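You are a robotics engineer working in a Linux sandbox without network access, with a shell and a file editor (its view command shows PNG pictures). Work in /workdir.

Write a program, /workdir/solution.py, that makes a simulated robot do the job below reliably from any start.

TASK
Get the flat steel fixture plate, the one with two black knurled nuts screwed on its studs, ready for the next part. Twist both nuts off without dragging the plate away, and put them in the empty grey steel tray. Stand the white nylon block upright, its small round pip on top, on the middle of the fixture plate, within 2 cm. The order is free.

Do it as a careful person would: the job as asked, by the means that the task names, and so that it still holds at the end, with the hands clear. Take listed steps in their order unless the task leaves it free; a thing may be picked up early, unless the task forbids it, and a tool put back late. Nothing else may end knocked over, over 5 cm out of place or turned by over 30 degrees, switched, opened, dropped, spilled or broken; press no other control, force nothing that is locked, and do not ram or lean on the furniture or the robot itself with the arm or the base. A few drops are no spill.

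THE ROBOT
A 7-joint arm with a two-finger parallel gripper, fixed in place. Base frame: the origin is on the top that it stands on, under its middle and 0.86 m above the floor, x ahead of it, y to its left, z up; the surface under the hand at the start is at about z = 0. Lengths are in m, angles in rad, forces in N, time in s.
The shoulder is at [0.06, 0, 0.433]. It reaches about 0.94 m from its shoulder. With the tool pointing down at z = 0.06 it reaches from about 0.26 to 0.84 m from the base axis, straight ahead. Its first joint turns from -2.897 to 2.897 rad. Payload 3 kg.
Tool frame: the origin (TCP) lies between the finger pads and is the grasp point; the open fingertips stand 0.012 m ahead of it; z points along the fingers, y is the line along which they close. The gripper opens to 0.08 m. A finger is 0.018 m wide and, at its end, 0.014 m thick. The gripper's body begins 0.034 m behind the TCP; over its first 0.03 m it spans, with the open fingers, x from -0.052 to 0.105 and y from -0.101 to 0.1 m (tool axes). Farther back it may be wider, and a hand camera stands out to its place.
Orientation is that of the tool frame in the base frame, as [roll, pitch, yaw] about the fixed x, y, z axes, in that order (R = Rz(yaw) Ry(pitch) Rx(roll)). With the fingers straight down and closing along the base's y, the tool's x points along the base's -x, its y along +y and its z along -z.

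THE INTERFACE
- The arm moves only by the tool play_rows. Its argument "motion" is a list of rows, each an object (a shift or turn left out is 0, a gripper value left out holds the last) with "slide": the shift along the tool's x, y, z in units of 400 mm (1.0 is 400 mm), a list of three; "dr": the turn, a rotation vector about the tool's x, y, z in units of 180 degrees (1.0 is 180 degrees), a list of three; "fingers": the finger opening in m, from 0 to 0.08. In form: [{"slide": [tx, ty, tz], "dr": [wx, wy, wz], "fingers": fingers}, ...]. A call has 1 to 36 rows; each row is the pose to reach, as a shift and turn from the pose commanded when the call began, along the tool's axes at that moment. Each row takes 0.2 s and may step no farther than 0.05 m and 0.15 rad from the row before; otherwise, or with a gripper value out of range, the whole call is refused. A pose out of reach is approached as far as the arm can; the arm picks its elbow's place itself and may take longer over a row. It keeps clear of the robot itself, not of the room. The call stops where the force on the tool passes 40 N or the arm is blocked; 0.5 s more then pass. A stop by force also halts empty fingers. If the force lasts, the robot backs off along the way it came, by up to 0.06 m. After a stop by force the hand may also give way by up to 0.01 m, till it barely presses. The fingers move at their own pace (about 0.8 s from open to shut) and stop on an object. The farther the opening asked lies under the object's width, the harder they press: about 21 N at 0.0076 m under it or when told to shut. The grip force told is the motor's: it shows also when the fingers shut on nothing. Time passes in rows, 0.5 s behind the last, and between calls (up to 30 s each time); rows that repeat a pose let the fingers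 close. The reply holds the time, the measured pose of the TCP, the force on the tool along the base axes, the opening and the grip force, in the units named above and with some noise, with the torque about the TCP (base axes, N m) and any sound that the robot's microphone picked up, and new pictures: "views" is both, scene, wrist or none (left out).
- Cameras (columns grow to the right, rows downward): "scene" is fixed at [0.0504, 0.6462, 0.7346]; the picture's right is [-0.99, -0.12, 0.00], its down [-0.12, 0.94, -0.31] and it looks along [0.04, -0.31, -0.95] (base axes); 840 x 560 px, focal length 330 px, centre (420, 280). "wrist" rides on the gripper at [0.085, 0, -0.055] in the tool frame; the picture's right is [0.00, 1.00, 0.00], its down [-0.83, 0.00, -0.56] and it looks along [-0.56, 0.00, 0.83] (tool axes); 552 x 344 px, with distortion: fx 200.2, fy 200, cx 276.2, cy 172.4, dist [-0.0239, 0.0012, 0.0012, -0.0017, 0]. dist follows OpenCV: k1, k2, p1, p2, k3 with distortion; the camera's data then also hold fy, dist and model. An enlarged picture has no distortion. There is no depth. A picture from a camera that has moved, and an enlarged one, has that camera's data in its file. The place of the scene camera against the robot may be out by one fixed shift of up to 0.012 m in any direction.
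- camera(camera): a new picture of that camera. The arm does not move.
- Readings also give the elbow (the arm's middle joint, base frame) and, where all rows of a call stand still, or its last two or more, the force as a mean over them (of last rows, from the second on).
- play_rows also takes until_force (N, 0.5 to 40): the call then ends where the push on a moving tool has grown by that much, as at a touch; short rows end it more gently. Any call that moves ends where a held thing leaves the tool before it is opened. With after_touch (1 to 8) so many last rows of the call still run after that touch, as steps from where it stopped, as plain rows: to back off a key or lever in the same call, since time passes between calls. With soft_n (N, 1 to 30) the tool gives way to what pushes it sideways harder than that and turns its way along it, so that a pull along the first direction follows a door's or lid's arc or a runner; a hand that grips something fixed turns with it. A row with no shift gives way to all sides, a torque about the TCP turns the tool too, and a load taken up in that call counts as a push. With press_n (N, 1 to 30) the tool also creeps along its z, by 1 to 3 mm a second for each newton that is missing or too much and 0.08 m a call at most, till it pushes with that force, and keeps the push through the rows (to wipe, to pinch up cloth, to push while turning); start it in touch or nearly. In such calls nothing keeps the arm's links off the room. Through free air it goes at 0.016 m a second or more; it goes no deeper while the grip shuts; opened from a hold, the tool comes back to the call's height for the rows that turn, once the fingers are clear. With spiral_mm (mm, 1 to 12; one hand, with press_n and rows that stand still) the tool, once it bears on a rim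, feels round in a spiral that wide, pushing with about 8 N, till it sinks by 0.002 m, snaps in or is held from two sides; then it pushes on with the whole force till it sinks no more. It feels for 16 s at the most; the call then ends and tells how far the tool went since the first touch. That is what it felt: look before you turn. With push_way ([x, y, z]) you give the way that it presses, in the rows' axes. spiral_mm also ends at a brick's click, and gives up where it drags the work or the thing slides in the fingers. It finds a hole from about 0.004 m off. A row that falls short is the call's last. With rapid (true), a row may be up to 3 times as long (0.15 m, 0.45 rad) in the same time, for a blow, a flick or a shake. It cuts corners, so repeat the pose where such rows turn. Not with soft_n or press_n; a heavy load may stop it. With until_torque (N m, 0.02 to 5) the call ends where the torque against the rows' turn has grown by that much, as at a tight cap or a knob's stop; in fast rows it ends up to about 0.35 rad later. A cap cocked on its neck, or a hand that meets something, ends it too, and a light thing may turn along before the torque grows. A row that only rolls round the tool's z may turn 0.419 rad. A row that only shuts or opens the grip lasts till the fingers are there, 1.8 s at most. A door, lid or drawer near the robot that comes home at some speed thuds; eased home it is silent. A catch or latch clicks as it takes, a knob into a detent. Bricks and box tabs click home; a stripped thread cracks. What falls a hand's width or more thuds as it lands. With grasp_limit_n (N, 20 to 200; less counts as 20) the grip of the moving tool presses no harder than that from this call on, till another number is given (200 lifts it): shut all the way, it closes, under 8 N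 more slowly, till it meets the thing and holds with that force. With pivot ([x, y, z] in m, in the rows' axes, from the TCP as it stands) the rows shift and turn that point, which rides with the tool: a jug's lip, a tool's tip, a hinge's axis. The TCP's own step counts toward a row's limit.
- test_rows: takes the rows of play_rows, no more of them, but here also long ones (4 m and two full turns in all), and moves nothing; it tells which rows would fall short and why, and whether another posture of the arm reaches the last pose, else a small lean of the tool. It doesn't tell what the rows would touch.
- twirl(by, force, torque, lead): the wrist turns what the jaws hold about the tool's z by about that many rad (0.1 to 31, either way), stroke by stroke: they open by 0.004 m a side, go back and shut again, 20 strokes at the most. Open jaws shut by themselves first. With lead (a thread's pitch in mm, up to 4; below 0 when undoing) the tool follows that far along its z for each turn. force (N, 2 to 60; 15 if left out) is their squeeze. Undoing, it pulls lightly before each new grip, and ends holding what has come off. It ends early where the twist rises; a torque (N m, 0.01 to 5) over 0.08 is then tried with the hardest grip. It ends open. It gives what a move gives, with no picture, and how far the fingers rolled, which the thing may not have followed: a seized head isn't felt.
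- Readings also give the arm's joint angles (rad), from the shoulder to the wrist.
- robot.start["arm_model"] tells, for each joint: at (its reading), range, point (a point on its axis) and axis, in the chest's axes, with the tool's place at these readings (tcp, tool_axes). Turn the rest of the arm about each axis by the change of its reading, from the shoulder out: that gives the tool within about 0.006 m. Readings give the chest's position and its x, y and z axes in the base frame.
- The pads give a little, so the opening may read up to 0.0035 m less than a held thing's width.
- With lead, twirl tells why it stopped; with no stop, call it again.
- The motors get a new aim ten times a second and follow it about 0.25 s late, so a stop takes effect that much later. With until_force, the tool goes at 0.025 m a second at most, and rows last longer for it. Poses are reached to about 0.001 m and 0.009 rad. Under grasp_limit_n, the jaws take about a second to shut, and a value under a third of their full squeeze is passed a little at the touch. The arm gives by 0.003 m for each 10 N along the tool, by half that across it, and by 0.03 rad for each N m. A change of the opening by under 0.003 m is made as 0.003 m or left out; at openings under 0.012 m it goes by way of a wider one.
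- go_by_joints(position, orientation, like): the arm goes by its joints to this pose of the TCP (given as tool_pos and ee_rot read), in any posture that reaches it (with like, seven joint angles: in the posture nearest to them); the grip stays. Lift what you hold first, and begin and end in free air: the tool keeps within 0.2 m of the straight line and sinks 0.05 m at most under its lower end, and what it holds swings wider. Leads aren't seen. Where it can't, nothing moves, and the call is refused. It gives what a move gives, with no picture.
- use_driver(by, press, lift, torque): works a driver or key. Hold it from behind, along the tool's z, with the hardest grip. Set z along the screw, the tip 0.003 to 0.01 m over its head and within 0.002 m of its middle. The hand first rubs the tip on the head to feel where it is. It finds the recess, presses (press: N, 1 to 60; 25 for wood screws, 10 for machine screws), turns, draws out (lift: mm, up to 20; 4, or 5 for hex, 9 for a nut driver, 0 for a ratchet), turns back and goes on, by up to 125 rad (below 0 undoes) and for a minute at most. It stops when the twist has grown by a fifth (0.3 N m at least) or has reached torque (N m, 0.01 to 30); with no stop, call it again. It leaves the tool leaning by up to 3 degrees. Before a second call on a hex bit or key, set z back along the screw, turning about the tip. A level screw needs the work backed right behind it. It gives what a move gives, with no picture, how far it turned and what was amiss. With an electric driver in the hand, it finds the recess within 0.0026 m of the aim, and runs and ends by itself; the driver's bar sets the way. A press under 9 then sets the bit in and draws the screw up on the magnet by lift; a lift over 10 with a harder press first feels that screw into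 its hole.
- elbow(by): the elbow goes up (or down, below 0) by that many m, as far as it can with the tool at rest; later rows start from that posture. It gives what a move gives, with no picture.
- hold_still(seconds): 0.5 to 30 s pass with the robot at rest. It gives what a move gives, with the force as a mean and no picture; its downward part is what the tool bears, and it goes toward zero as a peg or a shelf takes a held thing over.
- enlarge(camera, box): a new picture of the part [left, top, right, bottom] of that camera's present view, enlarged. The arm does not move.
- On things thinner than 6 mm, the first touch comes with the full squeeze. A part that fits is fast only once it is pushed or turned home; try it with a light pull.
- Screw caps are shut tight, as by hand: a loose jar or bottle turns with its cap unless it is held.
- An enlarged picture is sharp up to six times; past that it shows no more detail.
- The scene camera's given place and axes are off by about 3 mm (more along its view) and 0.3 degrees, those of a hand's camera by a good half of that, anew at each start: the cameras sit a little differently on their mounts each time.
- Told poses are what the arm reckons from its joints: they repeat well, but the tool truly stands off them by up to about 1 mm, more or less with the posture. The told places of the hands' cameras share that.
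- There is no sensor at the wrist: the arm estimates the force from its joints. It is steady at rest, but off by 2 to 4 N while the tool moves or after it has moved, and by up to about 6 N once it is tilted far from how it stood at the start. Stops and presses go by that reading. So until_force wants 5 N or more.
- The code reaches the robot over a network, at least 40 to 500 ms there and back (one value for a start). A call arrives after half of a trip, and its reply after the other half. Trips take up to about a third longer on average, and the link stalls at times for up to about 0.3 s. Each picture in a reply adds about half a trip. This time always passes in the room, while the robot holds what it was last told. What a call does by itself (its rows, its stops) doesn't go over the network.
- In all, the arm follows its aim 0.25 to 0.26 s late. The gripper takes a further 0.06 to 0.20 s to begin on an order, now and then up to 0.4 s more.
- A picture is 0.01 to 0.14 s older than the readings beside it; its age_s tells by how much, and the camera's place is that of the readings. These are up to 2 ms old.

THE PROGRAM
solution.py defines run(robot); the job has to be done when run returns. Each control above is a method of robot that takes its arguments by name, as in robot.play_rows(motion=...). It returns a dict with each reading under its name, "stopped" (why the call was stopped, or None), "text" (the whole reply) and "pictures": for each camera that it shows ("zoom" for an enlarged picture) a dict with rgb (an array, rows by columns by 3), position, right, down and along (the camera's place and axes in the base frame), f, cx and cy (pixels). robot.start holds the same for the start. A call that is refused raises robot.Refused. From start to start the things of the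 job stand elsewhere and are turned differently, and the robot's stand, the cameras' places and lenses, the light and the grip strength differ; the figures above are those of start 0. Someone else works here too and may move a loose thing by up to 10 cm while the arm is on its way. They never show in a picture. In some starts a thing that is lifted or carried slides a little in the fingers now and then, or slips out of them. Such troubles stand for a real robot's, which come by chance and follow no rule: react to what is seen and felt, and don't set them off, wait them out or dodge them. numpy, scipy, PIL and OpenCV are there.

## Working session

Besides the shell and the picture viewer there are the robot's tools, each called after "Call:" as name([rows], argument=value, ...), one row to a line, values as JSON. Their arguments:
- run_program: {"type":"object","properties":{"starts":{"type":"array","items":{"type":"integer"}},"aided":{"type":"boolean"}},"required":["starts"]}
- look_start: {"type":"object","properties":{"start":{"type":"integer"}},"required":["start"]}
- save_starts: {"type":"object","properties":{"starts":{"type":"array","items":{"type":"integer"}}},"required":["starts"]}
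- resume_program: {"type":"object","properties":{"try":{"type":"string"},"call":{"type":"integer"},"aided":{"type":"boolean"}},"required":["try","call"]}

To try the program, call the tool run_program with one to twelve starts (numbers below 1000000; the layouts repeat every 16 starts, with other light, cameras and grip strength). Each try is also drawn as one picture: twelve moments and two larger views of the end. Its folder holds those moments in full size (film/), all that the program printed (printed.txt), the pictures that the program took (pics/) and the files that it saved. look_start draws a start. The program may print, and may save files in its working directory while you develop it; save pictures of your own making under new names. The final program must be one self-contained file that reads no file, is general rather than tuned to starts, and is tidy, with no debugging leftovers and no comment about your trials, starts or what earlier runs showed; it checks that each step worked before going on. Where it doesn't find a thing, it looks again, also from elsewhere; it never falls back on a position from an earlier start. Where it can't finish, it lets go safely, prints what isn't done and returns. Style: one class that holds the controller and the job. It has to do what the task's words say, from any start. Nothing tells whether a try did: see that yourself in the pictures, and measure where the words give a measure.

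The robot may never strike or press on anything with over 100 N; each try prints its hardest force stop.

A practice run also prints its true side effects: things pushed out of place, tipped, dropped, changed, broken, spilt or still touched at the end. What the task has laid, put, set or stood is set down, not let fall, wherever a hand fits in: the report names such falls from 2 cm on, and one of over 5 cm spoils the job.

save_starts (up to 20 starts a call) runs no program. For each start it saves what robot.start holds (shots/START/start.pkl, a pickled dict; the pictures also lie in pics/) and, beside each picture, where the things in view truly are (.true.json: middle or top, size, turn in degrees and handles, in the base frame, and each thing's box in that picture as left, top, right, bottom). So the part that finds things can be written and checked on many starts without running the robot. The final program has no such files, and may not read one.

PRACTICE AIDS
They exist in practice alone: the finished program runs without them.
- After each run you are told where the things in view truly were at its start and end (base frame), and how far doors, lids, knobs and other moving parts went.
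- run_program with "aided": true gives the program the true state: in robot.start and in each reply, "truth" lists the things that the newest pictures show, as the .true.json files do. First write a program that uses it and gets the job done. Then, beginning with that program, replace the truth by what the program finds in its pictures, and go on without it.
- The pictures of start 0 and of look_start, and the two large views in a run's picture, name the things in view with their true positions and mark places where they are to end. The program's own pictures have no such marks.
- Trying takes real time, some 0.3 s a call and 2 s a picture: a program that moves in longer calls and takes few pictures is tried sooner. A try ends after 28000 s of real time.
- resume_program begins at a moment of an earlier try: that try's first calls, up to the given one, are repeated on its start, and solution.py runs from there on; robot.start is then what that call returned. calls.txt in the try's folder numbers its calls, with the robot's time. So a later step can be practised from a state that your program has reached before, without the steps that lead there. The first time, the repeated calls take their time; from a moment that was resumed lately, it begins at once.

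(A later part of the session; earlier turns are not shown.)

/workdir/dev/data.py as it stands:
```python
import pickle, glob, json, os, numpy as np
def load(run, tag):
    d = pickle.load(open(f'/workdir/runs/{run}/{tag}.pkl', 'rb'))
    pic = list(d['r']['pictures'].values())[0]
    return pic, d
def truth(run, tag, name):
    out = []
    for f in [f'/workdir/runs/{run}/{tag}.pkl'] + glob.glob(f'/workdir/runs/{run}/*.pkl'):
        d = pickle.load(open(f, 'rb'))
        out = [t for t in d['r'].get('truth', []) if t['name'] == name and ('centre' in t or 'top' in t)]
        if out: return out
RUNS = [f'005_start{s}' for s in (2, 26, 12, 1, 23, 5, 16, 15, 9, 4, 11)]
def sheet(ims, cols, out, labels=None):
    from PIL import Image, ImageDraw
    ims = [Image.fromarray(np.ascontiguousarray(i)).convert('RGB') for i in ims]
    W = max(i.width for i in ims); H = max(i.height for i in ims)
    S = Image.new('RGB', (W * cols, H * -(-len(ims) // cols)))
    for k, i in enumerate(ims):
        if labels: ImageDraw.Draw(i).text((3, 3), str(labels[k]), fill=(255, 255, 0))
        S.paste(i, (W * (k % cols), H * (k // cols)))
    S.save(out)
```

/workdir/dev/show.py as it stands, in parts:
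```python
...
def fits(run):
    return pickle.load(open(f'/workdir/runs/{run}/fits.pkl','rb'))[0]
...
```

```bash
cd /workdir && python - <<'E'
import pickle,numpy as np
np.set_printoptions(linewidth=200,suppress=True)
tr=pickle.load(open('/workdir/runs/013_start223/fits.pkl','rb'))[1]
for t in tr:
    if 30<t[0]<490 and t[1][2]<0.1 and t[1][0]<.5: print(t[0],np.round(t[1][[0,2,3]],3),np.round(t[4],2))
for s in (208,217,212):
    tr=pickle.load(open(f'/workdir/runs/013_start{s}/fits.pkl','rb'))[1]
    q=np.array([t[4] for t in tr]); print(s,q.min(0),q.max(0))
st=pickle.load(open('/workdir/shots/0/start.pkl','rb')); print([j['range'] for j in st['arm_model']['joints']] if isinstance(st['arm_model'],dict) and 'joints' in st['arm_model'] else st['arm_model'])
E
python dev/show.py 013_start215 $(grep -B1 "still_there None" runs/013_start215/log.txt | grep -o "v[0-9]*" | head -1 | tr -d v) 013_start213 $(grep -A3 "> scan" runs/013_start213/log.txt | grep -o " v[0-9]*" | head -1 | tr -d v) 013_start219 $(grep -B1 "still_there None" runs/013_start219/log.txt | grep -o "v[0-9]*" | head -1 | tr -d v)
```

```text
48.6 [0.46  0.087 1.573] [-0.4   0.52  0.22  2.56 -0.94  0.13 -0.86]
52.8 [0.458 0.042 1.573] [-0.26  0.66  0.06  2.46 -1.11  0.04 -0.68]
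118.8 [0.46  0.046 4.378] [-0.62  0.71  0.37  2.42 -1.4   0.25 -3.32]
181.4 [0.46  0.05  4.376] [-0.6   0.69  0.35  2.43 -1.38  0.22 -3.32]
240.5 [0.459 0.058 4.388] [-0.67  0.68  0.42  2.45 -1.34  0.26 -3.39]
241.4 [0.459 0.059 4.388] [-0.67  0.68  0.42  2.45 -1.34  0.26 -3.4 ]
244.2 [0.46  0.078 4.388] [-0.7   0.62  0.46  2.5  -1.27  0.26 -3.44]
245.6 [0.459 0.085 4.388] [-0.72  0.6   0.48  2.51 -1.24  0.27 -3.47]
291.3 [0.38  0.086 1.57 ] [ 0.02  0.45 -0.22  2.78 -0.9  -0.12 -0.85]
295.3 [0.379 0.043 1.569] [ 0.21  0.67 -0.35  2.71 -0.82 -0.3  -0.85]
361.4 [0.379 0.048 4.535] [ 0.61  0.88 -0.75  2.58 -1.32 -0.58 -3.18]
437.1 [0.379 0.053 4.554] [ 0.6   0.85 -0.75  2.57 -1.37 -0.56 -3.17]
482.9 [0.379 0.061 4.559] [ 0.46  0.74 -0.65  2.59 -1.43 -0.44 -3.2 ]
483.7 [0.379 0.061 4.559] [ 0.46  0.74 -0.65  2.59 -1.43 -0.44 -3.2 ]
486.4 [0.379 0.08  4.559] [ 0.44  0.66 -0.65  2.6  -1.56 -0.39 -3.1 ]
208 [-0.099 -0.284 -0.222  0.934 -1.283  0.237 -3.316] [1.026 1.55  1.066 2.606 0.094 1.283 1.51 ]
217 [-0.093 -0.281 -0.059  0.951 -1.272  0.236 -3.292] [0.902 1.445 0.908 2.606 0.002 1.134 1.491]
212 [ 0.087 -0.295 -0.429  0.431 -1.112  0.325 -3.356] [1.527 1.656 0.75  2.608 0.426 1.45  1.377]
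{'at': [0.77109, -0.09844, 0.06126, 2.70805, 0.01047, 0.53233, 0.8203], 'range': [[-2.86234, 2.86234], [-1.72788, 1.72788], [-2.86234, 2.86234], [0.10472, 3.03687], [-2.86234, 2.86234], [-0.57596, 3.12414], [-3.64774, 2.07694]], 'point': [[0.06, 0.0, 0.0], [0.06, 0.0, 0.0], [0.0377, -0.0217, 0.3145], [0.093, 0.0391, 0.3226], [0.2732, 0.2345, 0.0335], [0.2732, 0.2345, 0.0335], [0.3331, 0.2989, -0.0736]], 'axis': [[0.0, 0.0, 1.0], [-0.697, 0.7171, 0.0], [-0.0705, -0.0685, 0.9952], [-0.7394, 0.6733, -0.006], [0.3453, 0.3714, -0.8619], [-0.7333, 0.6799, -0.0007], [0.0003, -0.0008, -1.0]], 'slides': [False, False, False, False, False, False, False], 'tcp': [0.3331, 0.2988, -0.1736], 'tool_axes': [[-1.0, -0.0028, -0.0003], [-0.0028, 1.0, -0.0008], [0.0003, -0.0008, -1.0]]}
```

View /workdir/view/a.png

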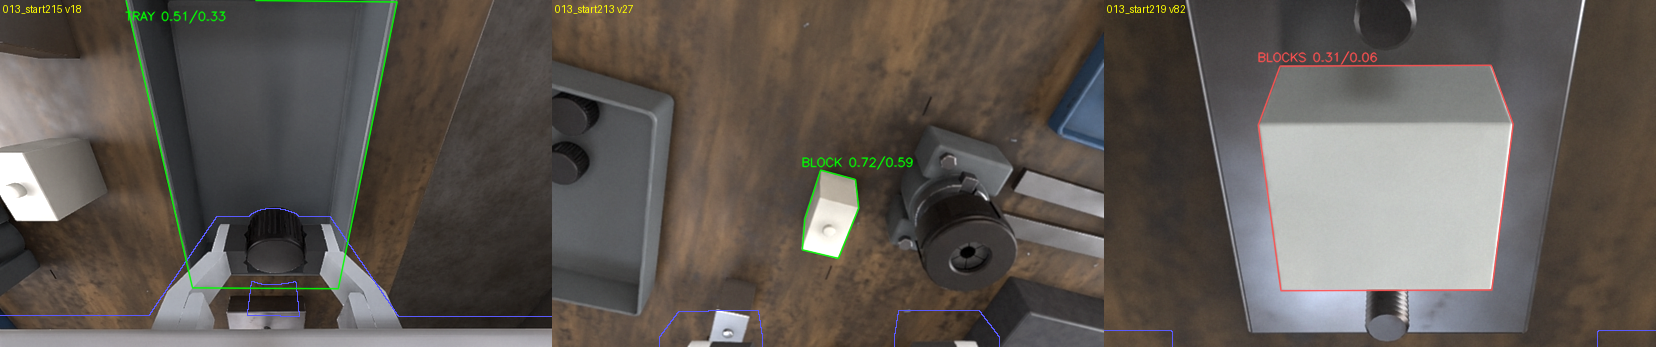

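```bash
cd /workdir; wc dev/main.py; sed -n 1,420p dev/main.py
```

```text
  712  4188 36628 dev/main.py
"""Twists the two nuts off the fixture plate, lays them in the grey tray and stands the nylon block on the plate.

A thing's pose is [x, y, z of its foot, yaw]. The hand's pose is [x, y, z, yaw, lean]: the hand camera looks
towards yaw, and lean tips the hand about the line along which the fingers close, raising the camera.
"""
import itertools
import math
from types import SimpleNamespace as Record

import cv2
import numpy as np
from numpy.linalg import norm
from scipy import ndimage
from scipy.spatial.transform import Rotation


def corners(x, y, z):
    return np.array(list(itertools.product(x, y, z)), float)


def cuboid(length, width, height):
    return corners((-length / 2, length / 2), (-width / 2, width / 2), (0, height))


# The things. A cue weighs how lightness, warmth and any change of lightness step from outside an outline to inside.
PLATE_TOP, TRAY_FLOOR, STUD_TOP, NUT_SEAT, NUT_WIDTH, PITCH_MM = 0.02, 0.004, 0.045, 0.028, 0.028, 1.75
STUDS = np.array([[-0.04, 0, 0], [0.04, 0, 0]])
RING = [(NUT_WIDTH / 2 * math.cos(a), NUT_WIDTH / 2 * math.sin(a)) for a in np.arange(24) * math.pi / 12]
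WHITE, BLACK = (1, -0.5, 0), (-1.5, -0.5, 0)
PLATE = Record(name='fixture plate', cue=(0, -1.6, 0.5), points=corners((-0.07, 0.07), (-0.045, 0.045), (PLATE_TOP,)))
TRAY = Record(name='grey tray', cue=(0, -2, 0), points=cuboid(0.2, 0.13, 0.04))
BLOCK = Record(name='nylon block', cue=WHITE, points=cuboid(0.05, 0.03, 0.044))
BLOCK_ON_SIDE = Record(name='nylon block', cue=WHITE, points=cuboid(0.044, 0.05, 0.03))
BLOCK_ON_END = Record(name='nylon block', cue=WHITE, points=cuboid(0.044, 0.03, 0.05))
NUT = Record(name='nut', cue=BLACK, points=np.array([[a, b, z] for a, b in RING for z in (0, 0.02)]))
NUT_ON_SIDE = Record(name='nut', cue=BLACK,
                     points=np.array([[x, a, b + NUT_WIDTH / 2] for a, b in RING for x in (-0.01, 0.01)]))
BLOCKS, NUTS = (BLOCK, BLOCK_ON_SIDE, BLOCK_ON_END), (NUT, NUT_ON_SIDE)

# The robot.
SHOULDER = np.array([0.06, 0.0, 0.433])
ARM_SPAN, WRIST_OFFSET, HAND_LENGTH = 0.719, 0.088, 0.207
WRIST_TURNS = (-1.95, 3.5)
WIDE_OPEN, RELEASE, NUT_GRIP, TOUCH_N = 0.08, 0.01, 0.014, 6
HOME = np.array([0.42, 0.22, 0.36])
CARRY_HEIGHT, TRAVEL_HEIGHT, LOOK_HEIGHT, SEARCH_HEIGHT = 0.085, 0.17, 0.25, 0.33
CELL = 0.003


def placed(points, poses):
    """The points of a thing in the base frame, for one pose or for many."""
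    poses = np.asarray(poses, float)[..., None, :]
    cos, sin = np.cos(poses[..., 3]), np.sin(poses[..., 3])
    x, y, z = np.asarray(points, float).T
    return np.stack([cos * x - sin * y, sin * x + cos * y, z + 0 * cos], -1) + poses[..., :3]


def covers(thing, point):
    """Whether the point lies within the thing's footprint."""
    local = placed([point[:3] - thing.pose[:3]], [0, 0, 0, -thing.pose[3]])[0]
    return bool(np.all(np.abs(local[:2]) < thing.shape.points[:, :2].max(0)))


def apart(a, b):
    return norm(a[:2] - b[:2])


def attitude(pose):
    cos, sin, cos_lean, sin_lean = math.cos(pose[3]), math.sin(pose[3]), math.cos(pose[4]), math.sin(pose[4])
    return np.array([[-cos * cos_lean, -sin, -cos * sin_lean],
                     [-sin * cos_lean, cos, -sin * sin_lean],
                     [sin_lean, 0, -cos_lean]])


def bearing(point):
    return math.atan2(point[1] - SHOULDER[1], point[0] - SHOULDER[0])


def hand_pose(point, yaw, lean=0.0):
    """A pose of the hand, with the yaw wound as near to the middle of the wrist's range as it goes."""
    middle = bearing(point) + sum(WRIST_TURNS) / 2
    return np.array([*point[:3], middle + math.remainder(yaw - middle, math.tau), lean])


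def at_height(pose, height):
    return np.array([*pose[:2], height, *pose[3:]])


def in_reach(pose, spare=0.005):
    axis = attitude(pose)[:, 2]
    wrist = pose[:3] - HAND_LENGTH * axis - SHOULDER
    along = wrist @ axis
    span = math.hypot(norm(wrist - along * axis) - WRIST_OFFSET, along)
    return span < ARM_SPAN - spare and WRIST_TURNS[0] < pose[3] - bearing(pose) < WRIST_TURNS[1]


def hand_parts(opening):
    """The fingers, the body, its back and the camera, each as eight corners in the tool frame."""
    def tapered(near, far):
        return np.stack([corners(*near), corners(*far)], 1).reshape(8, 3)
    gap = opening / 2
    fingers = [tapered(((-0.01, 0.01), (s * gap, s * (gap + 0.014)), (0.012,)),
                       ((-0.011, 0.011), (s * gap, s * (gap + 0.027)), (-0.034,))) for s in (-1, 1)]
    body = tapered(((-0.018, 0.018), (-0.101, 0.101), (-0.034,)), ((-0.032, 0.032), (-0.101, 0.101), (-0.05,)))
    return fingers + [body, corners((-0.032, 0.032), (-0.101, 0.101), (-0.05, -0.1)),
                      corners((-0.052, 0), (-0.03, 0.03), (-0.05, -0.16)),
                      corners((0, 0.105), (-0.04, 0.04), (-0.049, -0.07))]


def filled(part):
    """Points all through a part that is given by its eight corners."""
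    part = part.reshape(2, 2, 2, 3)
    counts = [2 + int(norm(np.diff(part, axis=axis), axis=-1).max() / 0.007) for axis in range(3)]
    return np.einsum('ai,bj,ck,ijkn->abcn', *[np.linspace([1, 0], [0, 1], n) for n in counts], part).reshape(-1, 3)


def project(view, points):
    seen = (points - view.eye) @ (view.lens @ view.axes).T
    return seen[..., :2] / np.maximum(seen[..., 2:], 1e-3)


def camera_of(picture):
    return Record(eye=np.array(picture['position'], float),
                  axes=np.array([picture['right'], picture['down'], picture['along']], float),
                  lens=np.array([[picture['f'], 0, picture['cx']], [0, picture['f'], picture['cy']], [0, 0, 1.0]]))


def outline_mask(view, points):
    mask = np.zeros(view.rgb.shape[:2], np.uint8)
    cv2.fillConvexPoly(mask, cv2.convexHull(np.clip(project(view, points), -2e4, 2e4).astype(np.int32)), 1)
    return mask


def make_view(picture, in_the_way, shift):
    """A picture with its camera and its tone (log lightness and warmth), which is NaN where the hand hides it."""
    view = camera_of(picture)
    view.rgb = picture['rgb']
    hand = np.max([outline_mask(view, part) for part in in_the_way], 0)
    view.hidden = cv2.dilate(hand, np.ones((2 * int(picture['f'] * 0.025) + 1,) * 2, np.uint8)) > 0
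    view.eye = view.eye + shift
    log = np.log(cv2.GaussianBlur(view.rgb.astype(np.float32), (0, 0), 0.8) + 8)
    view.tone = np.dstack([log.mean(2), log[..., 0] - log[..., 2]])
    view.tone[view.hidden] = np.nan
    return view


def tone_at(view, pixels):
    return cv2.remap(view.tone, pixels.astype(np.float32), None, cv2.INTER_LINEAR,
                     borderMode=cv2.BORDER_CONSTANT, borderValue=(np.nan,) * 4)


def cue_of(shape, step):
    light, warmth, change = shape.cue
    return np.tanh(light * step[..., 0] + warmth * step[..., 1] + change * np.abs(step[..., 0]))


def contrast(view, shape, poses, gap):
    """For poses close to each other: how well the tone steps as it should at 64 places round the outline."""
    pose = poses[len(poses) // 2]
    pixels = project(view, placed(shape.points, pose))
    hull = cv2.convexHull(pixels.astype(np.float32), returnPoints=False).ravel()
    hull = np.append(hull, hull[0])
    sides = np.diff(pixels[hull], axis=0)
    run = np.append(0, np.cumsum(norm(sides, axis=1)))
    stations = (np.arange(64) + 0.5) / 64 * run[-1]
    rim = np.stack([np.interp(stations, run, column) for column in shape.points[hull].T], 1)
    sides = sides[np.searchsorted(run, stations) - 1]
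    width = max(1.8, gap * view.lens[0, 0] / max((pose[:3] - view.eye) @ view.axes[2], 0.03))
    inward = width * sides[:, ::-1] * [-1, 1] / norm(sides, axis=1, keepdims=True)
    edge = project(view, placed(rim, poses))
    return cue_of(shape, sum(tone_at(view, edge + k * inward) - tone_at(view, edge - k * inward)
                             for k in (0.35, 1)) / 2)


def fit(views, shape, pose, reach=0.016, free_height=False):
    """Moves the shape from a first guess until its outline lies best on the pictures."""
    pose, five = np.array(pose, float), np.linspace(-1, 1, 5)
    turns = [0] if shape is NUT else five / norm(shape.points[:, :2], axis=1).max()
    moves = np.array(list(itertools.product(five, five, five if free_height else [0], turns)))
    while reach > 0.0003:
        poses = pose + moves * reach
        marks = np.hstack([contrast(view, shape, poses, reach * 0.7) for view in views])
        pose = poses[(np.nan_to_num(marks, nan=0.05).mean(1) - 0.002 * norm(moves, axis=1)).argmax()]
        reach *= 0.6
    marks = np.hstack([contrast(view, shape, pose[None], 0.003)[0] for view in views])
    known = np.sort(marks[np.isfinite(marks)]) if np.isfinite(marks).sum() > 9 else np.zeros(3)
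    middle = shape.points.mean(0)
    core = placed(middle + 0.8 * (shape.points - middle), pose)
    inside = np.vstack([view.tone[(outline_mask(view, core) > 0) & ~view.hidden] for view in views] + [[0, 0]])
    dark, light = np.percentile(inside[:, 0], [10, 90])
    return Record(shape=shape, pose=pose, seen=np.isfinite(marks).mean(), score=known.mean(),
                  weakest=known[:len(known) // 3].mean(), warmth=np.median(inside[:, 1]), spread=light - dark)


def convincing(thing, seen=0.8):
    """The outline shows all round, and the thing is neither blue nor, if it is to be nylon, shiny."""
    if thing.seen < seen or thing.warmth < -0.4 or thing.shape.cue == WHITE and thing.spread > 1.0:
        return False
    return thing.score > 0.2 and thing.weakest > 0.09


def merit(thing):
    return thing.score + thing.weakest


def guesses(view, shape, centre, span, count):
    """Rough poses at which a map of the bench, seen from above, shows all four sides of the shape."""
    length, width, _ = np.ptp(shape.points, axis=0)
    cell = min(0.005, width / 10)
    ticks = np.arange(-span, span, cell)
    grid = corners(ticks, ticks, [shape.points[:, 2].mean()])
    halves = round(length / 2 / cell), round(width / 2 / cell)
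    found = []
    for yaw in np.linspace(0, math.pi, 18 if width > 0.05 else 6, endpoint=False):
        points = placed(grid, [*centre, yaw]).reshape(len(ticks), len(ticks), 3)
        tone = tone_at(view, project(view, points))
        sides = []
        for axis in (0, 1):
            step = np.nan_to_num(np.roll(tone, 2, axis) - np.roll(tone, -2, axis))
            step = cv2.blur(step, (3, 2 * halves[0] - 1) if axis else (2 * halves[1] - 1, 3))
            sides += [np.roll(cue_of(shape, s * step), -s * halves[axis], axis) for s in (-1, 1)]
        score = np.mean(sides, 0) + np.sort(sides, 0)[:2].mean(0)
        peaks = (score == ndimage.maximum_filter(score, 2 * halves[1] + 1)) & (score > 0.1)
        found += [(value, np.array([*point[:2], centre[2], yaw])) for value, point in zip(score[peaks], points[peaks])]
    poses = []
    for _, pose in sorted(found, key=lambda entry: -entry[0]):
        if len(poses) < count and all(apart(pose, other) > 0.6 * width for other in poses):
            poses.append(pose)
    return poses


def best_fit(views, shapes, pose, reach=0.016):
    """The best of several shapes near a pose, each tried lengthways and crossways."""
    turns = (0, math.pi / 2) if len(shapes) > 1 else (0,)
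    return max((fit(views, shape, pose + [0, 0, 0, turn], reach) for shape in shapes for turn in turns), key=merit)


def surface_points(views):
    """Points on whatever stands on the bench, by sweeping a level plane through pictures from several places."""
    def detail(view):
        root = np.sqrt(view.rgb.astype(np.float32) + 4)
        return (cv2.GaussianBlur(root, (0, 0), 1) - cv2.GaussianBlur(root, (0, 0), 4)) * ~view.hidden[..., None]

    def overlap(a, b):
        return cv2.blur(cv2.transform(a * b, np.ones((1, 3), np.float32)), (7, 7))

    main, (first, *others) = views[0], [detail(view) for view in views]
    energy = overlap(first, first)
    energy += np.percentile(energy[~main.hidden], 15)
    to_ray = main.axes.T @ np.linalg.inv(main.lens)
    drops = 1 / np.arange(1 / (main.eye[2] + 0.03), 1 / (main.eye[2] - 0.16), 0.05)
    agreement = []
    for drop in drops:
        matches = []
        for view, other in zip(views[1:], others):
            warp = view.lens @ view.axes @ (np.eye(3) + np.outer(view.eye - main.eye, [0, 0, 1 / drop])) @ to_ray
            other = cv2.warpPerspective(other, warp, energy.shape[::-1], flags=cv2.INTER_LINEAR | cv2.WARP_INVERSE_MAP)
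            matches.append(2 * overlap(first, other) / (energy + overlap(other, other)))
        agreement.append((np.sum(matches, 0) - np.min(matches, 0)) / (len(matches) - 1))
    agreement = np.array(agreement)
    level, best = agreement.argmax(0), agreement.max(0)
    rival = np.where(np.abs(np.arange(len(drops))[:, None, None] - level) > 4, agreement, -1).max(0)
    sure = np.where((best > 0.5) & (best - rival > 0.12) & ~main.hidden, level + 1, 0).astype(np.int16)
    cv2.filterSpeckles(sure, 0, 60, 1)
    rows, columns = np.nonzero(cv2.erode(sure, np.ones((3, 3), np.uint8)))
    rays = np.stack([columns, rows, np.ones(len(rows))], 1) @ to_ray.T
    points = main.eye - rays / rays[:, 2:] * drops[level[rows, columns], None]
    return points[points[:, 2] > 0.01]


def free_space(points, centre):
    """A function that tells how far the nearest of some places is from the bench's clutter near the centre."""
    origin, size = np.array([centre[0] - 0.24, centre[1] - 0.24, 0]), np.array([160, 160, 70])
    cells = np.round((points - origin) / CELL).astype(int)
    cells = cells[np.all((cells[:, :2] >= 0) & (cells[:, :2] < size[:2]), 1)]
    tops = np.full(size[:2], -1)
    tops[0, 0] = 0
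    np.maximum.at(tops, (cells[:, 0], cells[:, 1]), cells[:, 2])
    distance = ndimage.distance_transform_edt(np.arange(size[2]) > tops[..., None], sampling=CELL)
    return lambda places: ndimage.map_coordinates(distance, ((places - origin) / CELL).T, order=1, cval=1).min()


def solid(thing):
    """Points on a thing of known shape, as clutter: the tray's rim, the plate with its studs, or a box round it."""
    low, high = thing.shape.points.min(0), thing.shape.points.max(0)
    x, y = (np.linspace(low[i], high[i], int((high[i] - low[i]) / 0.002)) for i in (0, 1))
    points = corners(x, y, high[2:])
    if thing.shape is TRAY:
        points = points[np.any(np.abs(points[:, :2]) > high[:2] - 0.004, 1)]
    if thing.shape is PLATE:
        points[norm(np.abs(points[:, :2]) - STUDS[1, :2], axis=1) < 0.006, 2] = STUD_TOP
    return placed(points, thing.pose)


class FixtureJob:
    def __init__(self, robot):
        self.robot = robot
        self.read(robot.start)
        picture = robot.start['pictures']['wrist']
        self.frame = np.array(picture['rgb'].shape[1::-1])
        self.camera = camera_of(picture)
        self.camera.eye = (self.camera.eye - self.pose[:3]) @ self.rotation
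        self.camera.axes = self.camera.axes @ self.rotation
        self.camera_error = np.zeros(3)
        self.plate = self.tray = self.block = self.held = self.lost_at = None
        self.stored = []
        self.undone = ['the nuts are not off and in the tray', 'the block is not on the plate']

    # ---- moving ----

    def read(self, reply):
        self.reply, self.opening = reply, reply['grip_width']
        position = np.array(reply['tool_pos'])
        self.rotation = rotation = Rotation.from_euler('xyz', reply['ee_rot']).as_matrix()
        wound = bearing(position) - reply['joint angles'][6]
        yaw = wound + math.remainder(math.atan2(-rotation[0, 1], rotation[1, 1]) - wound, math.tau)
        self.pose = np.array([*position, yaw, math.atan2(rotation[2, 0], -rotation[2, 2])])

    def rows(self, poses):
        return [{'slide': ((pose[:3] - self.pose[:3]) @ self.rotation / 0.4).tolist(),
                 'dr': (Rotation.from_matrix(self.rotation.T @ attitude(pose)).as_rotvec() / math.pi).tolist()}
                for pose in poses]

    def try_move(self, goal, step=0.045, **options):
        """Goes straight to the goal and tells whether the hand got there."""
        change = goal - self.pose
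        count = max(1, math.ceil(norm(change[:3]) / step), math.ceil(norm(change[3:]) / 0.12))
        path = np.linspace(self.pose, goal, count + 1)[1:]
        for part in np.array_split(path, max(math.ceil(count / 36), math.ceil(norm(change[3:]) / 2.8))):
            self.read(self.robot.play_rows(motion=self.rows(part), **options))
            miss = self.pose - part[-1]
            if self.reply['stopped'] or norm(miss[:3]) > 0.005 or norm(miss[3:]) > 0.025:
                return False
        return True

    def move(self, goal, step=0.045, **options):
        arrived = self.try_move(goal, step, **options)
        if self.held:
            self.check_hold()
        if not arrived:
            raise RuntimeError(f"the hand fell short of its aim ({self.reply['stopped']})")

    def travel(self, goal, height=TRAVEL_HEIGHT):
        """Goes to the goal by way of a safe height."""
        step = 0.03 if self.held else 0.045
        if self.pose[2] < height - 0.005:
            self.move(at_height(self.pose, height), step)
        self.move(at_height(goal, max(height, goal[2])), step)
        if goal[2] < height - 0.005:
            self.move(goal, step)

    def grip(self, opening):
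        self.read(self.robot.play_rows(motion=[{'fingers': min(opening, WIDE_OPEN)}]))

    def leave_start(self):
        """Feels the way out into the open, with a step aside wherever something tall is in the way."""
        start = self.pose.copy()
        for aside in (0, -0.04, 0.04, -0.08, 0.08, -0.12, 0.12, -0.16):
            if aside:
                self.try_move(self.pose - [min(0.025, self.pose[0] - start[0] + 0.005), 0, 0, 0, 0], until_force=TOUCH_N)
                self.try_move(np.array([self.pose[0], *start[1:]]) + [0, aside, 0, 0, 0], 0.003, until_force=TOUCH_N)
            ahead = np.array([HOME[0] - 0.1, *self.pose[1:]])
            if self.pose[0] > ahead[0] or self.try_move(ahead, 0.003, until_force=TOUCH_N):
                self.move(np.array([*HOME, *self.pose[3:]]), until_force=TOUCH_N)
                return
        raise RuntimeError('the hand is hemmed in where it started')

    def hand_points(self, opening):
        """Points all through the hand and on what it holds, in the tool frame."""
        return np.vstack([filled(part) for part in hand_parts(opening)] + ([self.held.points] if self.held else []))

    def choose(self, options, clearance, opening):
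        """Of (cost, pose) pairs, the best one that is in reach and leaves room round the hand."""
        hand = self.hand_points(opening)
        best = (math.inf, None)
        for cost, pose in sorted(options, key=lambda option: option[0]):
            if cost < best[0] and in_reach(pose) and in_reach(at_height(pose, TRAVEL_HEIGHT)):
                points = pose[:3] + hand @ attitude(pose).T
                room = clearance(points)
                cost += 200 * max(0, 0.01 - room)
                if room > 0.001 and points[:, 2].min() > 0.001 and cost < best[0]:
                    best = (cost, pose)
        return best

    # ---- looking ----

    def view(self, points=None, margin=0.25):
        """A picture from the hand, enlarged to the points if any are given."""
        centre, half = self.frame / 2, self.frame / 2
        if points is not None:
            pixels = np.clip(project(self.camera, (points - self.pose[:3]) @ self.rotation), 0, self.frame)
            half = half * np.clip((1 + 2 * margin) * np.max(np.ptp(pixels, axis=0) / self.frame), 1 / 5, 1)
            centre = np.clip((pixels.min(0) + pixels.max(0)) / 2, half, self.frame - half)
        box = [int(round(edge)) for edge in (*(centre - half), *(centre + half))]
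        picture = self.robot.enlarge(camera='wrist', box=box)['pictures']['zoom']
        parts = [self.pose[:3] + part @ self.rotation.T for part in hand_parts(self.opening)[:4]]
        if self.held:
            parts.append(self.pose[:3] + self.held.points @ self.rotation.T)
        return make_view(picture, parts, self.rotation @ self.camera_error)

    def view_of(self, thing):
        return self.view(placed(thing.shape.points, thing.pose))

    def go_over(self, point, height, turn=0.0, back=0.0):
        """Takes the hand over a point or a little short of it, as near as is easy to reach."""
        pose = hand_pose([*point[:2], height], bearing(point) + turn)
        pose[:3] = placed([[-back, 0, 0]], pose[:4])[0]
        while norm(pose[:3] - SHOULDER) > 0.5 and not in_reach(pose, 0.03):
            pose[:2] += 0.02 * (SHOULDER - pose[:3])[:2]
        self.travel(pose, min(height, TRAVEL_HEIGHT))

    def survey(self, point, span):
        """Enlarged views of a patch of the bench from three sides."""
        patch = placed([[*(np.array(spoke) * 2 * span / NUT_WIDTH), 0] for spoke in RING], [*point[:2], 0, 0])
        turns, views = (-1.3, 0.8, 2.9), []
        for turn in turns if self.pose[3] - bearing(self.pose) < turns[1] else turns[::-1]:
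            self.go_over(point, 0.2, turn, 0.05)
            views.append(self.view(patch, 0))
        return views
```

```bash
cd /workdir; sed -n 420,900p dev/main.py
```

```text
    def ground(self, point):
        """The height at which a loose thing would lie at this point."""
        if self.plate and covers(self.plate, point):
            return PLATE_TOP
        return TRAY_FLOOR if self.tray and covers(self.tray, point) else 0.0

    def spot(self, views, shapes, centre, span):
        """Things of these shapes that the views seem to show, the likeliest first."""
        loose, tried, things = len(shapes) > 1, [], []
        for view, foot in itertools.product(views, (0.0, PLATE_TOP) if loose else (0.0,)):
            for pose in guesses(view, shapes[0], [*centre[:2], foot], span, 14 if loose else 5):
                pose[2] = self.ground(pose) if loose else 0
                if abs(pose[2] - foot) < 0.01 and all(apart(pose, other) > 0.008 for other in tried):
                    tried.append(pose)
                    things.append(best_fit(views, shapes, pose))
        distinct = []
        for thing in sorted(things, key=merit, reverse=True):
            if thing.seen > 0.6 and thing.score > 0.15 and all(apart(thing.pose, t.pose) > 0.022 for t in distinct):
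                distinct.append(thing)
        return distinct

    def find(self, shapes, near):
        """Looks all round from over a likely place, then from elsewhere, and enlarges what might be the thing."""
        for place in (near, HOME, (near[:3] + HOME) / 2 + [0.08, -0.08, 0]):
            for turn in (0, 1.5, 3.1, -1.5):
                self.go_over(place, SEARCH_HEIGHT, turn)
                likely = [thing for thing in self.spot([self.view()], shapes, place, 0.6) if thing.weakest > 0.04]
                for thing in likely[:3]:
                    thing = best_fit([self.view_of(thing)], shapes, thing.pose, 0.01)
                    if convincing(thing, 0.95):
                        return thing
        raise RuntimeError(f'the {shapes[0].name} was not found')

    def find_stray_nut(self, known):
        """Searches outwards from where a nut was last held."""
        centre = self.plate.pose if self.lost_at is None else self.lost_at
        ring = [(0.17 * math.cos(angle), 0.17 * math.sin(angle), 0) for angle in np.arange(6) * math.pi / 3]
        for point in placed([(0, 0, 0), *ring], [*centre[:2], 0, bearing(centre)]):
            for nut in self.spot(self.survey(point, 0.13), NUTS, point, 0.14):
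                if convincing(nut, 0.6) and all(apart(nut.pose, other.pose) > 0.022 for other in known):
                    return nut
        raise RuntimeError('a nut that was lost was not found')

    def look_again(self, thing, height, turn=0.0):
        """A fresh pose of the plate or the tray, which may have been moved, and the view that gave it."""
        for _ in range(3):
            self.go_over(thing.pose, height, turn)
            view = self.view_of(thing)
            fresh = fit([view], thing.shape, thing.pose)
            if convincing(fresh, 0.6):
                return fresh, view
            thing = self.find((thing.shape,), thing.pose)
        raise RuntimeError(f'the {thing.shape.name} does not show clearly')

    def still_there(self, thing):
        """The thing as it shows from where the hand is, or None if it has left its place."""
        fresh = fit([self.view_of(thing)], thing.shape, thing.pose, 0.008)
        return fresh if convincing(fresh, 0.2) and apart(fresh.pose, thing.pose) < 0.008 else None

    def calibrate(self):
        """Finds how far the hand camera is off its told place, from two opposite views of the plate."""
        for _ in range(3):
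            places, rotations = [], []
            for turn in (-0.6, math.pi - 0.6):
                self.plate, view = self.look_again(self.plate, TRAVEL_HEIGHT, turn)
                places.append(fit([view], PLATE, self.plate.pose, 0.008, free_height=True).pose[:3])
                rotations.append(self.rotation)
            true = np.mean(places, 0) * [1, 1, 0]
            error = np.mean([(true - place) @ rotation for place, rotation in zip(places, rotations)], 0)
            if norm(error) < 0.008:
                self.camera_error = error
                return

    def scan(self, thing):
        """A closer fit of a loose thing, and the room that is left round it."""
        patch = placed(corners((-0.14, 0.14), (-0.14, 0.14), (0.02,)), [*thing.pose[:3], bearing(thing.pose)])
        self.go_over(thing.pose, LOOK_HEIGHT)
        front, views = self.pose.copy(), []
        for shift in ((-0.05, 0), (-0.05, -0.05), (0, 0), (-0.05, 0.05), (-0.1, 0)):
            self.move(np.array([*placed([[*shift, 0]], front[:4])[0], *front[3:]]))
            views.append(self.view(patch, 0.05))
        thing = fit(views, thing.shape, thing.pose, 0.006)
        points = surface_points(views)
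        local = placed(points - thing.pose[:3], [0, 0, 0, -thing.pose[3]])
        points = points[np.any(np.abs(local[:, :2]) > thing.shape.points[:, :2].max(0) + 0.008, 1)]
        return thing, free_space(np.vstack([points, solid(self.plate), solid(self.tray)]), thing.pose)

    def nuts_on_studs(self):
        across = math.remainder(self.plate.pose[3] - bearing(self.plate.pose), math.pi) + math.pi / 2
        self.plate, view = self.look_again(self.plate, TRAVEL_HEIGHT, across)
        seats = placed(STUDS + [0, 0, NUT_SEAT], self.plate.pose)
        return [Record(shape=NUT, pose=np.append(seat, 0), stud=stud) for stud, seat in zip(STUDS, seats)
                if fit([view], NUT, [*seat, 0], 0.004).score > 0.35]

    def nuts_in_tray(self):
        self.tray, _ = self.look_again(self.tray, LOOK_HEIGHT)
        if not self.stored and self.lost_at is None:
            return []
        nuts = self.spot(self.survey(self.tray.pose, 0.11), NUTS, self.tray.pose, 0.12)
        return self.stored

    # ---- handling ----

    def take(self, thing):
        """Shuts the fingers on the thing and notes how it sits in them."""
        self.grip(0)
        points = (placed(thing.shape.points, thing.pose) - self.pose[:3]) @ self.rotation
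        if abs(self.opening - np.ptp(points[:, 1])) > 0.008:
            raise RuntimeError(f'the fingers missed the {thing.shape.name}')
        self.held = Record(name=thing.shape.name, points=points, width=self.opening)

    def check_hold(self):
        if self.opening < self.held.width - 0.01:
            name, self.held, self.lost_at = self.held.name, None, self.pose[:3].copy()
            raise RuntimeError(f'the {name} slipped out of the fingers')

    def resting_height(self, yaw, lean, surface):
        """The height of the hand at which what it holds touches a surface."""
        return surface - (self.held.points @ attitude([0, 0, 0, yaw, lean]).T)[:, 2].min()

    def set_down(self, goal, leeway=0.016):
        """Lowers what is held until it touches, lets go of it and rises."""
        self.try_move(at_height(goal, goal[2] - 0.008), 0.002, until_force=TOUCH_N)
        self.check_hold()
        if self.pose[2] > goal[2] + leeway:
            self.move(at_height(goal, goal[2] + 0.05), 0.02)
            return False
        self.held = None
        self.grip(self.opening + RELEASE)
        self.move(at_height(self.pose, self.pose[2] + 0.06), 0.015)
        return True

    def pick_up(self, thing):
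        """Picks a loose thing up the way that leaves most room, and gives the room round it."""
        thing, clearance = self.scan(thing)
        length, width, height = np.ptp(thing.shape.points, axis=0)
        turns = np.arange(12) * math.pi / 6 if thing.shape is NUT else np.arange(4) * math.pi / 2
        plans = []
        for turn, play in itertools.product(turns, (0.024, 0.012)):
            opening = play + (length if abs(math.sin(turn)) > 0.9 else width)
            options = []
            for lean, up, aside in itertools.product(np.arange(-4, 9) / 10, (0, 0.18 * height), (0, -0.2, 0.2)):
                pose = thing.pose + [0, 0, max(0.015, height - 0.02) + up, turn]
                pose = hand_pose(placed([[aside * (length + width + play - opening), 0, 0]], pose)[0], pose[3], lean)
                options.append((2 * abs(lean) + 60 * up + 3 * abs(aside) + 10 * opening - 40 * play, pose))
            plans.append((*self.choose(options, clearance, opening), opening))
        _, goal, opening = min(plans, key=lambda plan: plan[0])
        if goal is None:
            raise RuntimeError(f'there is no room to take the {thing.shape.name}')
        self.grip(opening)
        self.travel(at_height(goal, TRAVEL_HEIGHT))
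        self.move(at_height(goal, goal[2] + 0.06), until_force=TOUCH_N)
        fresh = self.still_there(thing)
        if not fresh:
            raise RuntimeError(f'the {thing.shape.name} is no longer where it was')
        goal[[0, 1, 3]] += (fresh.pose - thing.pose)[[0, 1, 3]]
        self.move(at_height(goal, self.pose[2]))
        self.move(goal, 0.003, until_force=TOUCH_N)
        self.take(fresh)
        return clearance

    def carry(self, goal, clearance):
        """Carries what is held to over the goal, no higher than the things on the way ask for."""
        points = self.hand_points(self.opening)
        for height in np.arange(max(CARRY_HEIGHT, goal[2] + 0.045), LOOK_HEIGHT, 0.02):
            way = np.linspace(at_height(self.pose, height), at_height(goal, height), 40)
            if min(clearance(pose[:3] + points @ attitude(pose).T) for pose in way) > 0.012:
                break
        self.travel(at_height(goal, height), height)

    # ---- the job ----

    def unscrew(self, nut):
        """Twists a nut off its stud and lifts it clear."""
        goal = hand_pose(nut.pose[:3] + [0, 0, NUT_GRIP], self.pose[3])
        self.grip(NUT_WIDTH + 0.024)
        self.travel(at_height(goal, goal[2] + 0.045))
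        plate = self.still_there(self.plate)
        if not plate:
            raise RuntimeError('the plate is no longer where it was')
        goal[:2] = placed([nut.stud], plate.pose)[0, :2]
        self.move(goal, 0.003, until_force=TOUCH_N)
        for _ in range(6):
            self.read(self.robot.twirl(by=-25, force=25, lead=-PITCH_MM))
            if self.reply['stopped'] or self.pose[2] > goal[2] + 0.02:
                break
        self.take(Record(shape=NUT, pose=np.append(self.pose[:3] - [0, 0, NUT_GRIP], 0)))
        if not self.try_move(at_height(self.pose, self.pose[2] + 0.02), 0.002, until_force=TOUCH_N):
            self.check_hold()
            self.held = None
            raise RuntimeError('the nut still holds on its stud')

    def place_in_tray(self, clearance):
        """A pose that lays the held nut in the tray: at the near end, so that the other can be reached too."""
        spots = corners(np.linspace(-0.076, 0.076, 39), np.linspace(-0.032, 0.032, 9), (0,))
        turns = np.array([0, -0.4, 0.4, -0.8, 0.8, -math.pi]) + math.pi
        along = self.tray.pose[3] - math.pi * round((self.tray.pose[3] - bearing(self.tray.pose)) / math.pi)
        options = []
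        for yaw, lean in itertools.product(along + turns, np.arange(8) / 10):
            height = max(self.resting_height(yaw, lean, TRAY_FLOOR), TRAY_FLOOR + 0.014 + 0.004 * lean)
            for local, spot in zip(spots, placed(spots, self.tray.pose)):
                if all(apart(spot, nut.pose) > 0.033 for nut in self.stored):
                    cost = 2 * lean + 0.1 * abs(yaw - along - math.pi) + 25 * apart(spot, SHOULDER) + 3 * abs(local[1])
                    options += [(cost + 120 * up, hand_pose([*spot[:2], height + up], yaw, lean)) for up in (0, 0.008)]
        goal = self.choose(options, clearance, self.opening + RELEASE)[1]
        if goal is None:
            raise RuntimeError('no free place in the tray is in reach')
        return goal

    def store_nut(self, clearance=None):
        for _ in range(4):
            room = free_space(np.vstack([solid(thing) for thing in (self.tray, *self.stored)]), self.tray.pose)
            goal = self.place_in_tray(room)
            self.carry(goal, clearance or room)
            if self.still_there(self.tray) and self.set_down(goal):
                self.stored.append(Record(shape=NUT, pose=np.array([*goal[:2], TRAY_FLOOR, 0])))
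                return
            self.stored = self.nuts_in_tray()
        raise RuntimeError('the nut could not be set down in the tray')

    def stand_block(self, clearance):
        lean, nudge = self.pose[4], 0.0
        for next_nudge in (0.008, -0.008, 0.014, -0.014, 0):
            poses = [hand_pose(self.plate.pose, self.plate.pose[3] + turn, lean) for turn in (0, math.pi)]
            goal = min(poses, key=lambda pose: abs(pose[3] - self.pose[3]) + 10 * (not in_reach(pose)))
            middle = (self.held.points @ attitude(goal).T).mean(0)
            goal[:2] = placed([[nudge, 0, 0]], self.plate.pose)[0, :2] - middle[:2]
            goal[2] = self.resting_height(goal[3], lean, PLATE_TOP)
            self.carry(goal, clearance)
            if not self.still_there(self.plate):
                self.plate, _ = self.look_again(self.plate, TRAVEL_HEIGHT)
            elif self.set_down(goal):
                self.block.pose = at_height(self.plate.pose, PLATE_TOP)
                return
            else:
                nudge = next_nudge
        raise RuntimeError('the block could not be set down on the plate')

    def next_step(self):
        """Looks at how things stand and does the next thing that is needed; gives False when nothing is."""
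        if not self.plate:
            self.plate = self.find((PLATE,), HOME)
            self.calibrate()
        self.tray = self.tray or self.find((TRAY,), self.plate.pose)
        self.stored = self.nuts_in_tray()
        fixed = self.nuts_on_studs()
        if len(fixed) + len(self.stored) < 2:
            self.store_nut(self.pick_up(self.find_stray_nut(fixed + self.stored)))
            return True
        if fixed:
            self.unscrew(min(fixed, key=lambda nut: apart(nut.pose, self.tray.pose)))
            self.store_nut()
            return True
        self.undone = ['the block is not on the plate']
        self.block = self.find(BLOCKS, self.plate.pose)
        self.block = best_fit(self.survey(self.block.pose, 0.07), BLOCKS, self.block.pose)
        if self.block.shape is BLOCK and apart(self.block.pose, self.plate.pose) < 0.01:
            self.undone = []
            return False
        self.stand_block(self.pick_up(self.block))
        return True

    def get_clear(self):
        """Sets down anything that is still held and takes the open hand up."""
        if self.held:
            floor = self.resting_height(*self.pose[3:], 0.0)
            self.try_move(at_height(self.pose, floor - 0.005), 0.003, until_force=TOUCH_N)
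            self.held = None
        if self.opening < WIDE_OPEN - 0.015:
            self.grip(self.opening + RELEASE)
        if self.pose[2] < TRAVEL_HEIGHT - 0.005:
            self.try_move(at_height(self.pose, TRAVEL_HEIGHT), until_force=TOUCH_N)

    def run(self):
        troubles = (RuntimeError, self.robot.Refused)
        try:
            self.leave_start()
            for _ in range(7):
                try:
                    if not self.next_step():
                        break
                except troubles as trouble:
                    print(f'Looking again, as {trouble}.')
                    self.get_clear()
        except troubles as trouble:
            print(f'Stopping, as {trouble}.')
        print('Not done: ' + '; '.join(self.undone) + '.' if self.undone else
              'Done: both nuts lie in the tray and the block stands on the middle of the plate.')


def run(robot):
    FixtureJob(robot).run()
```

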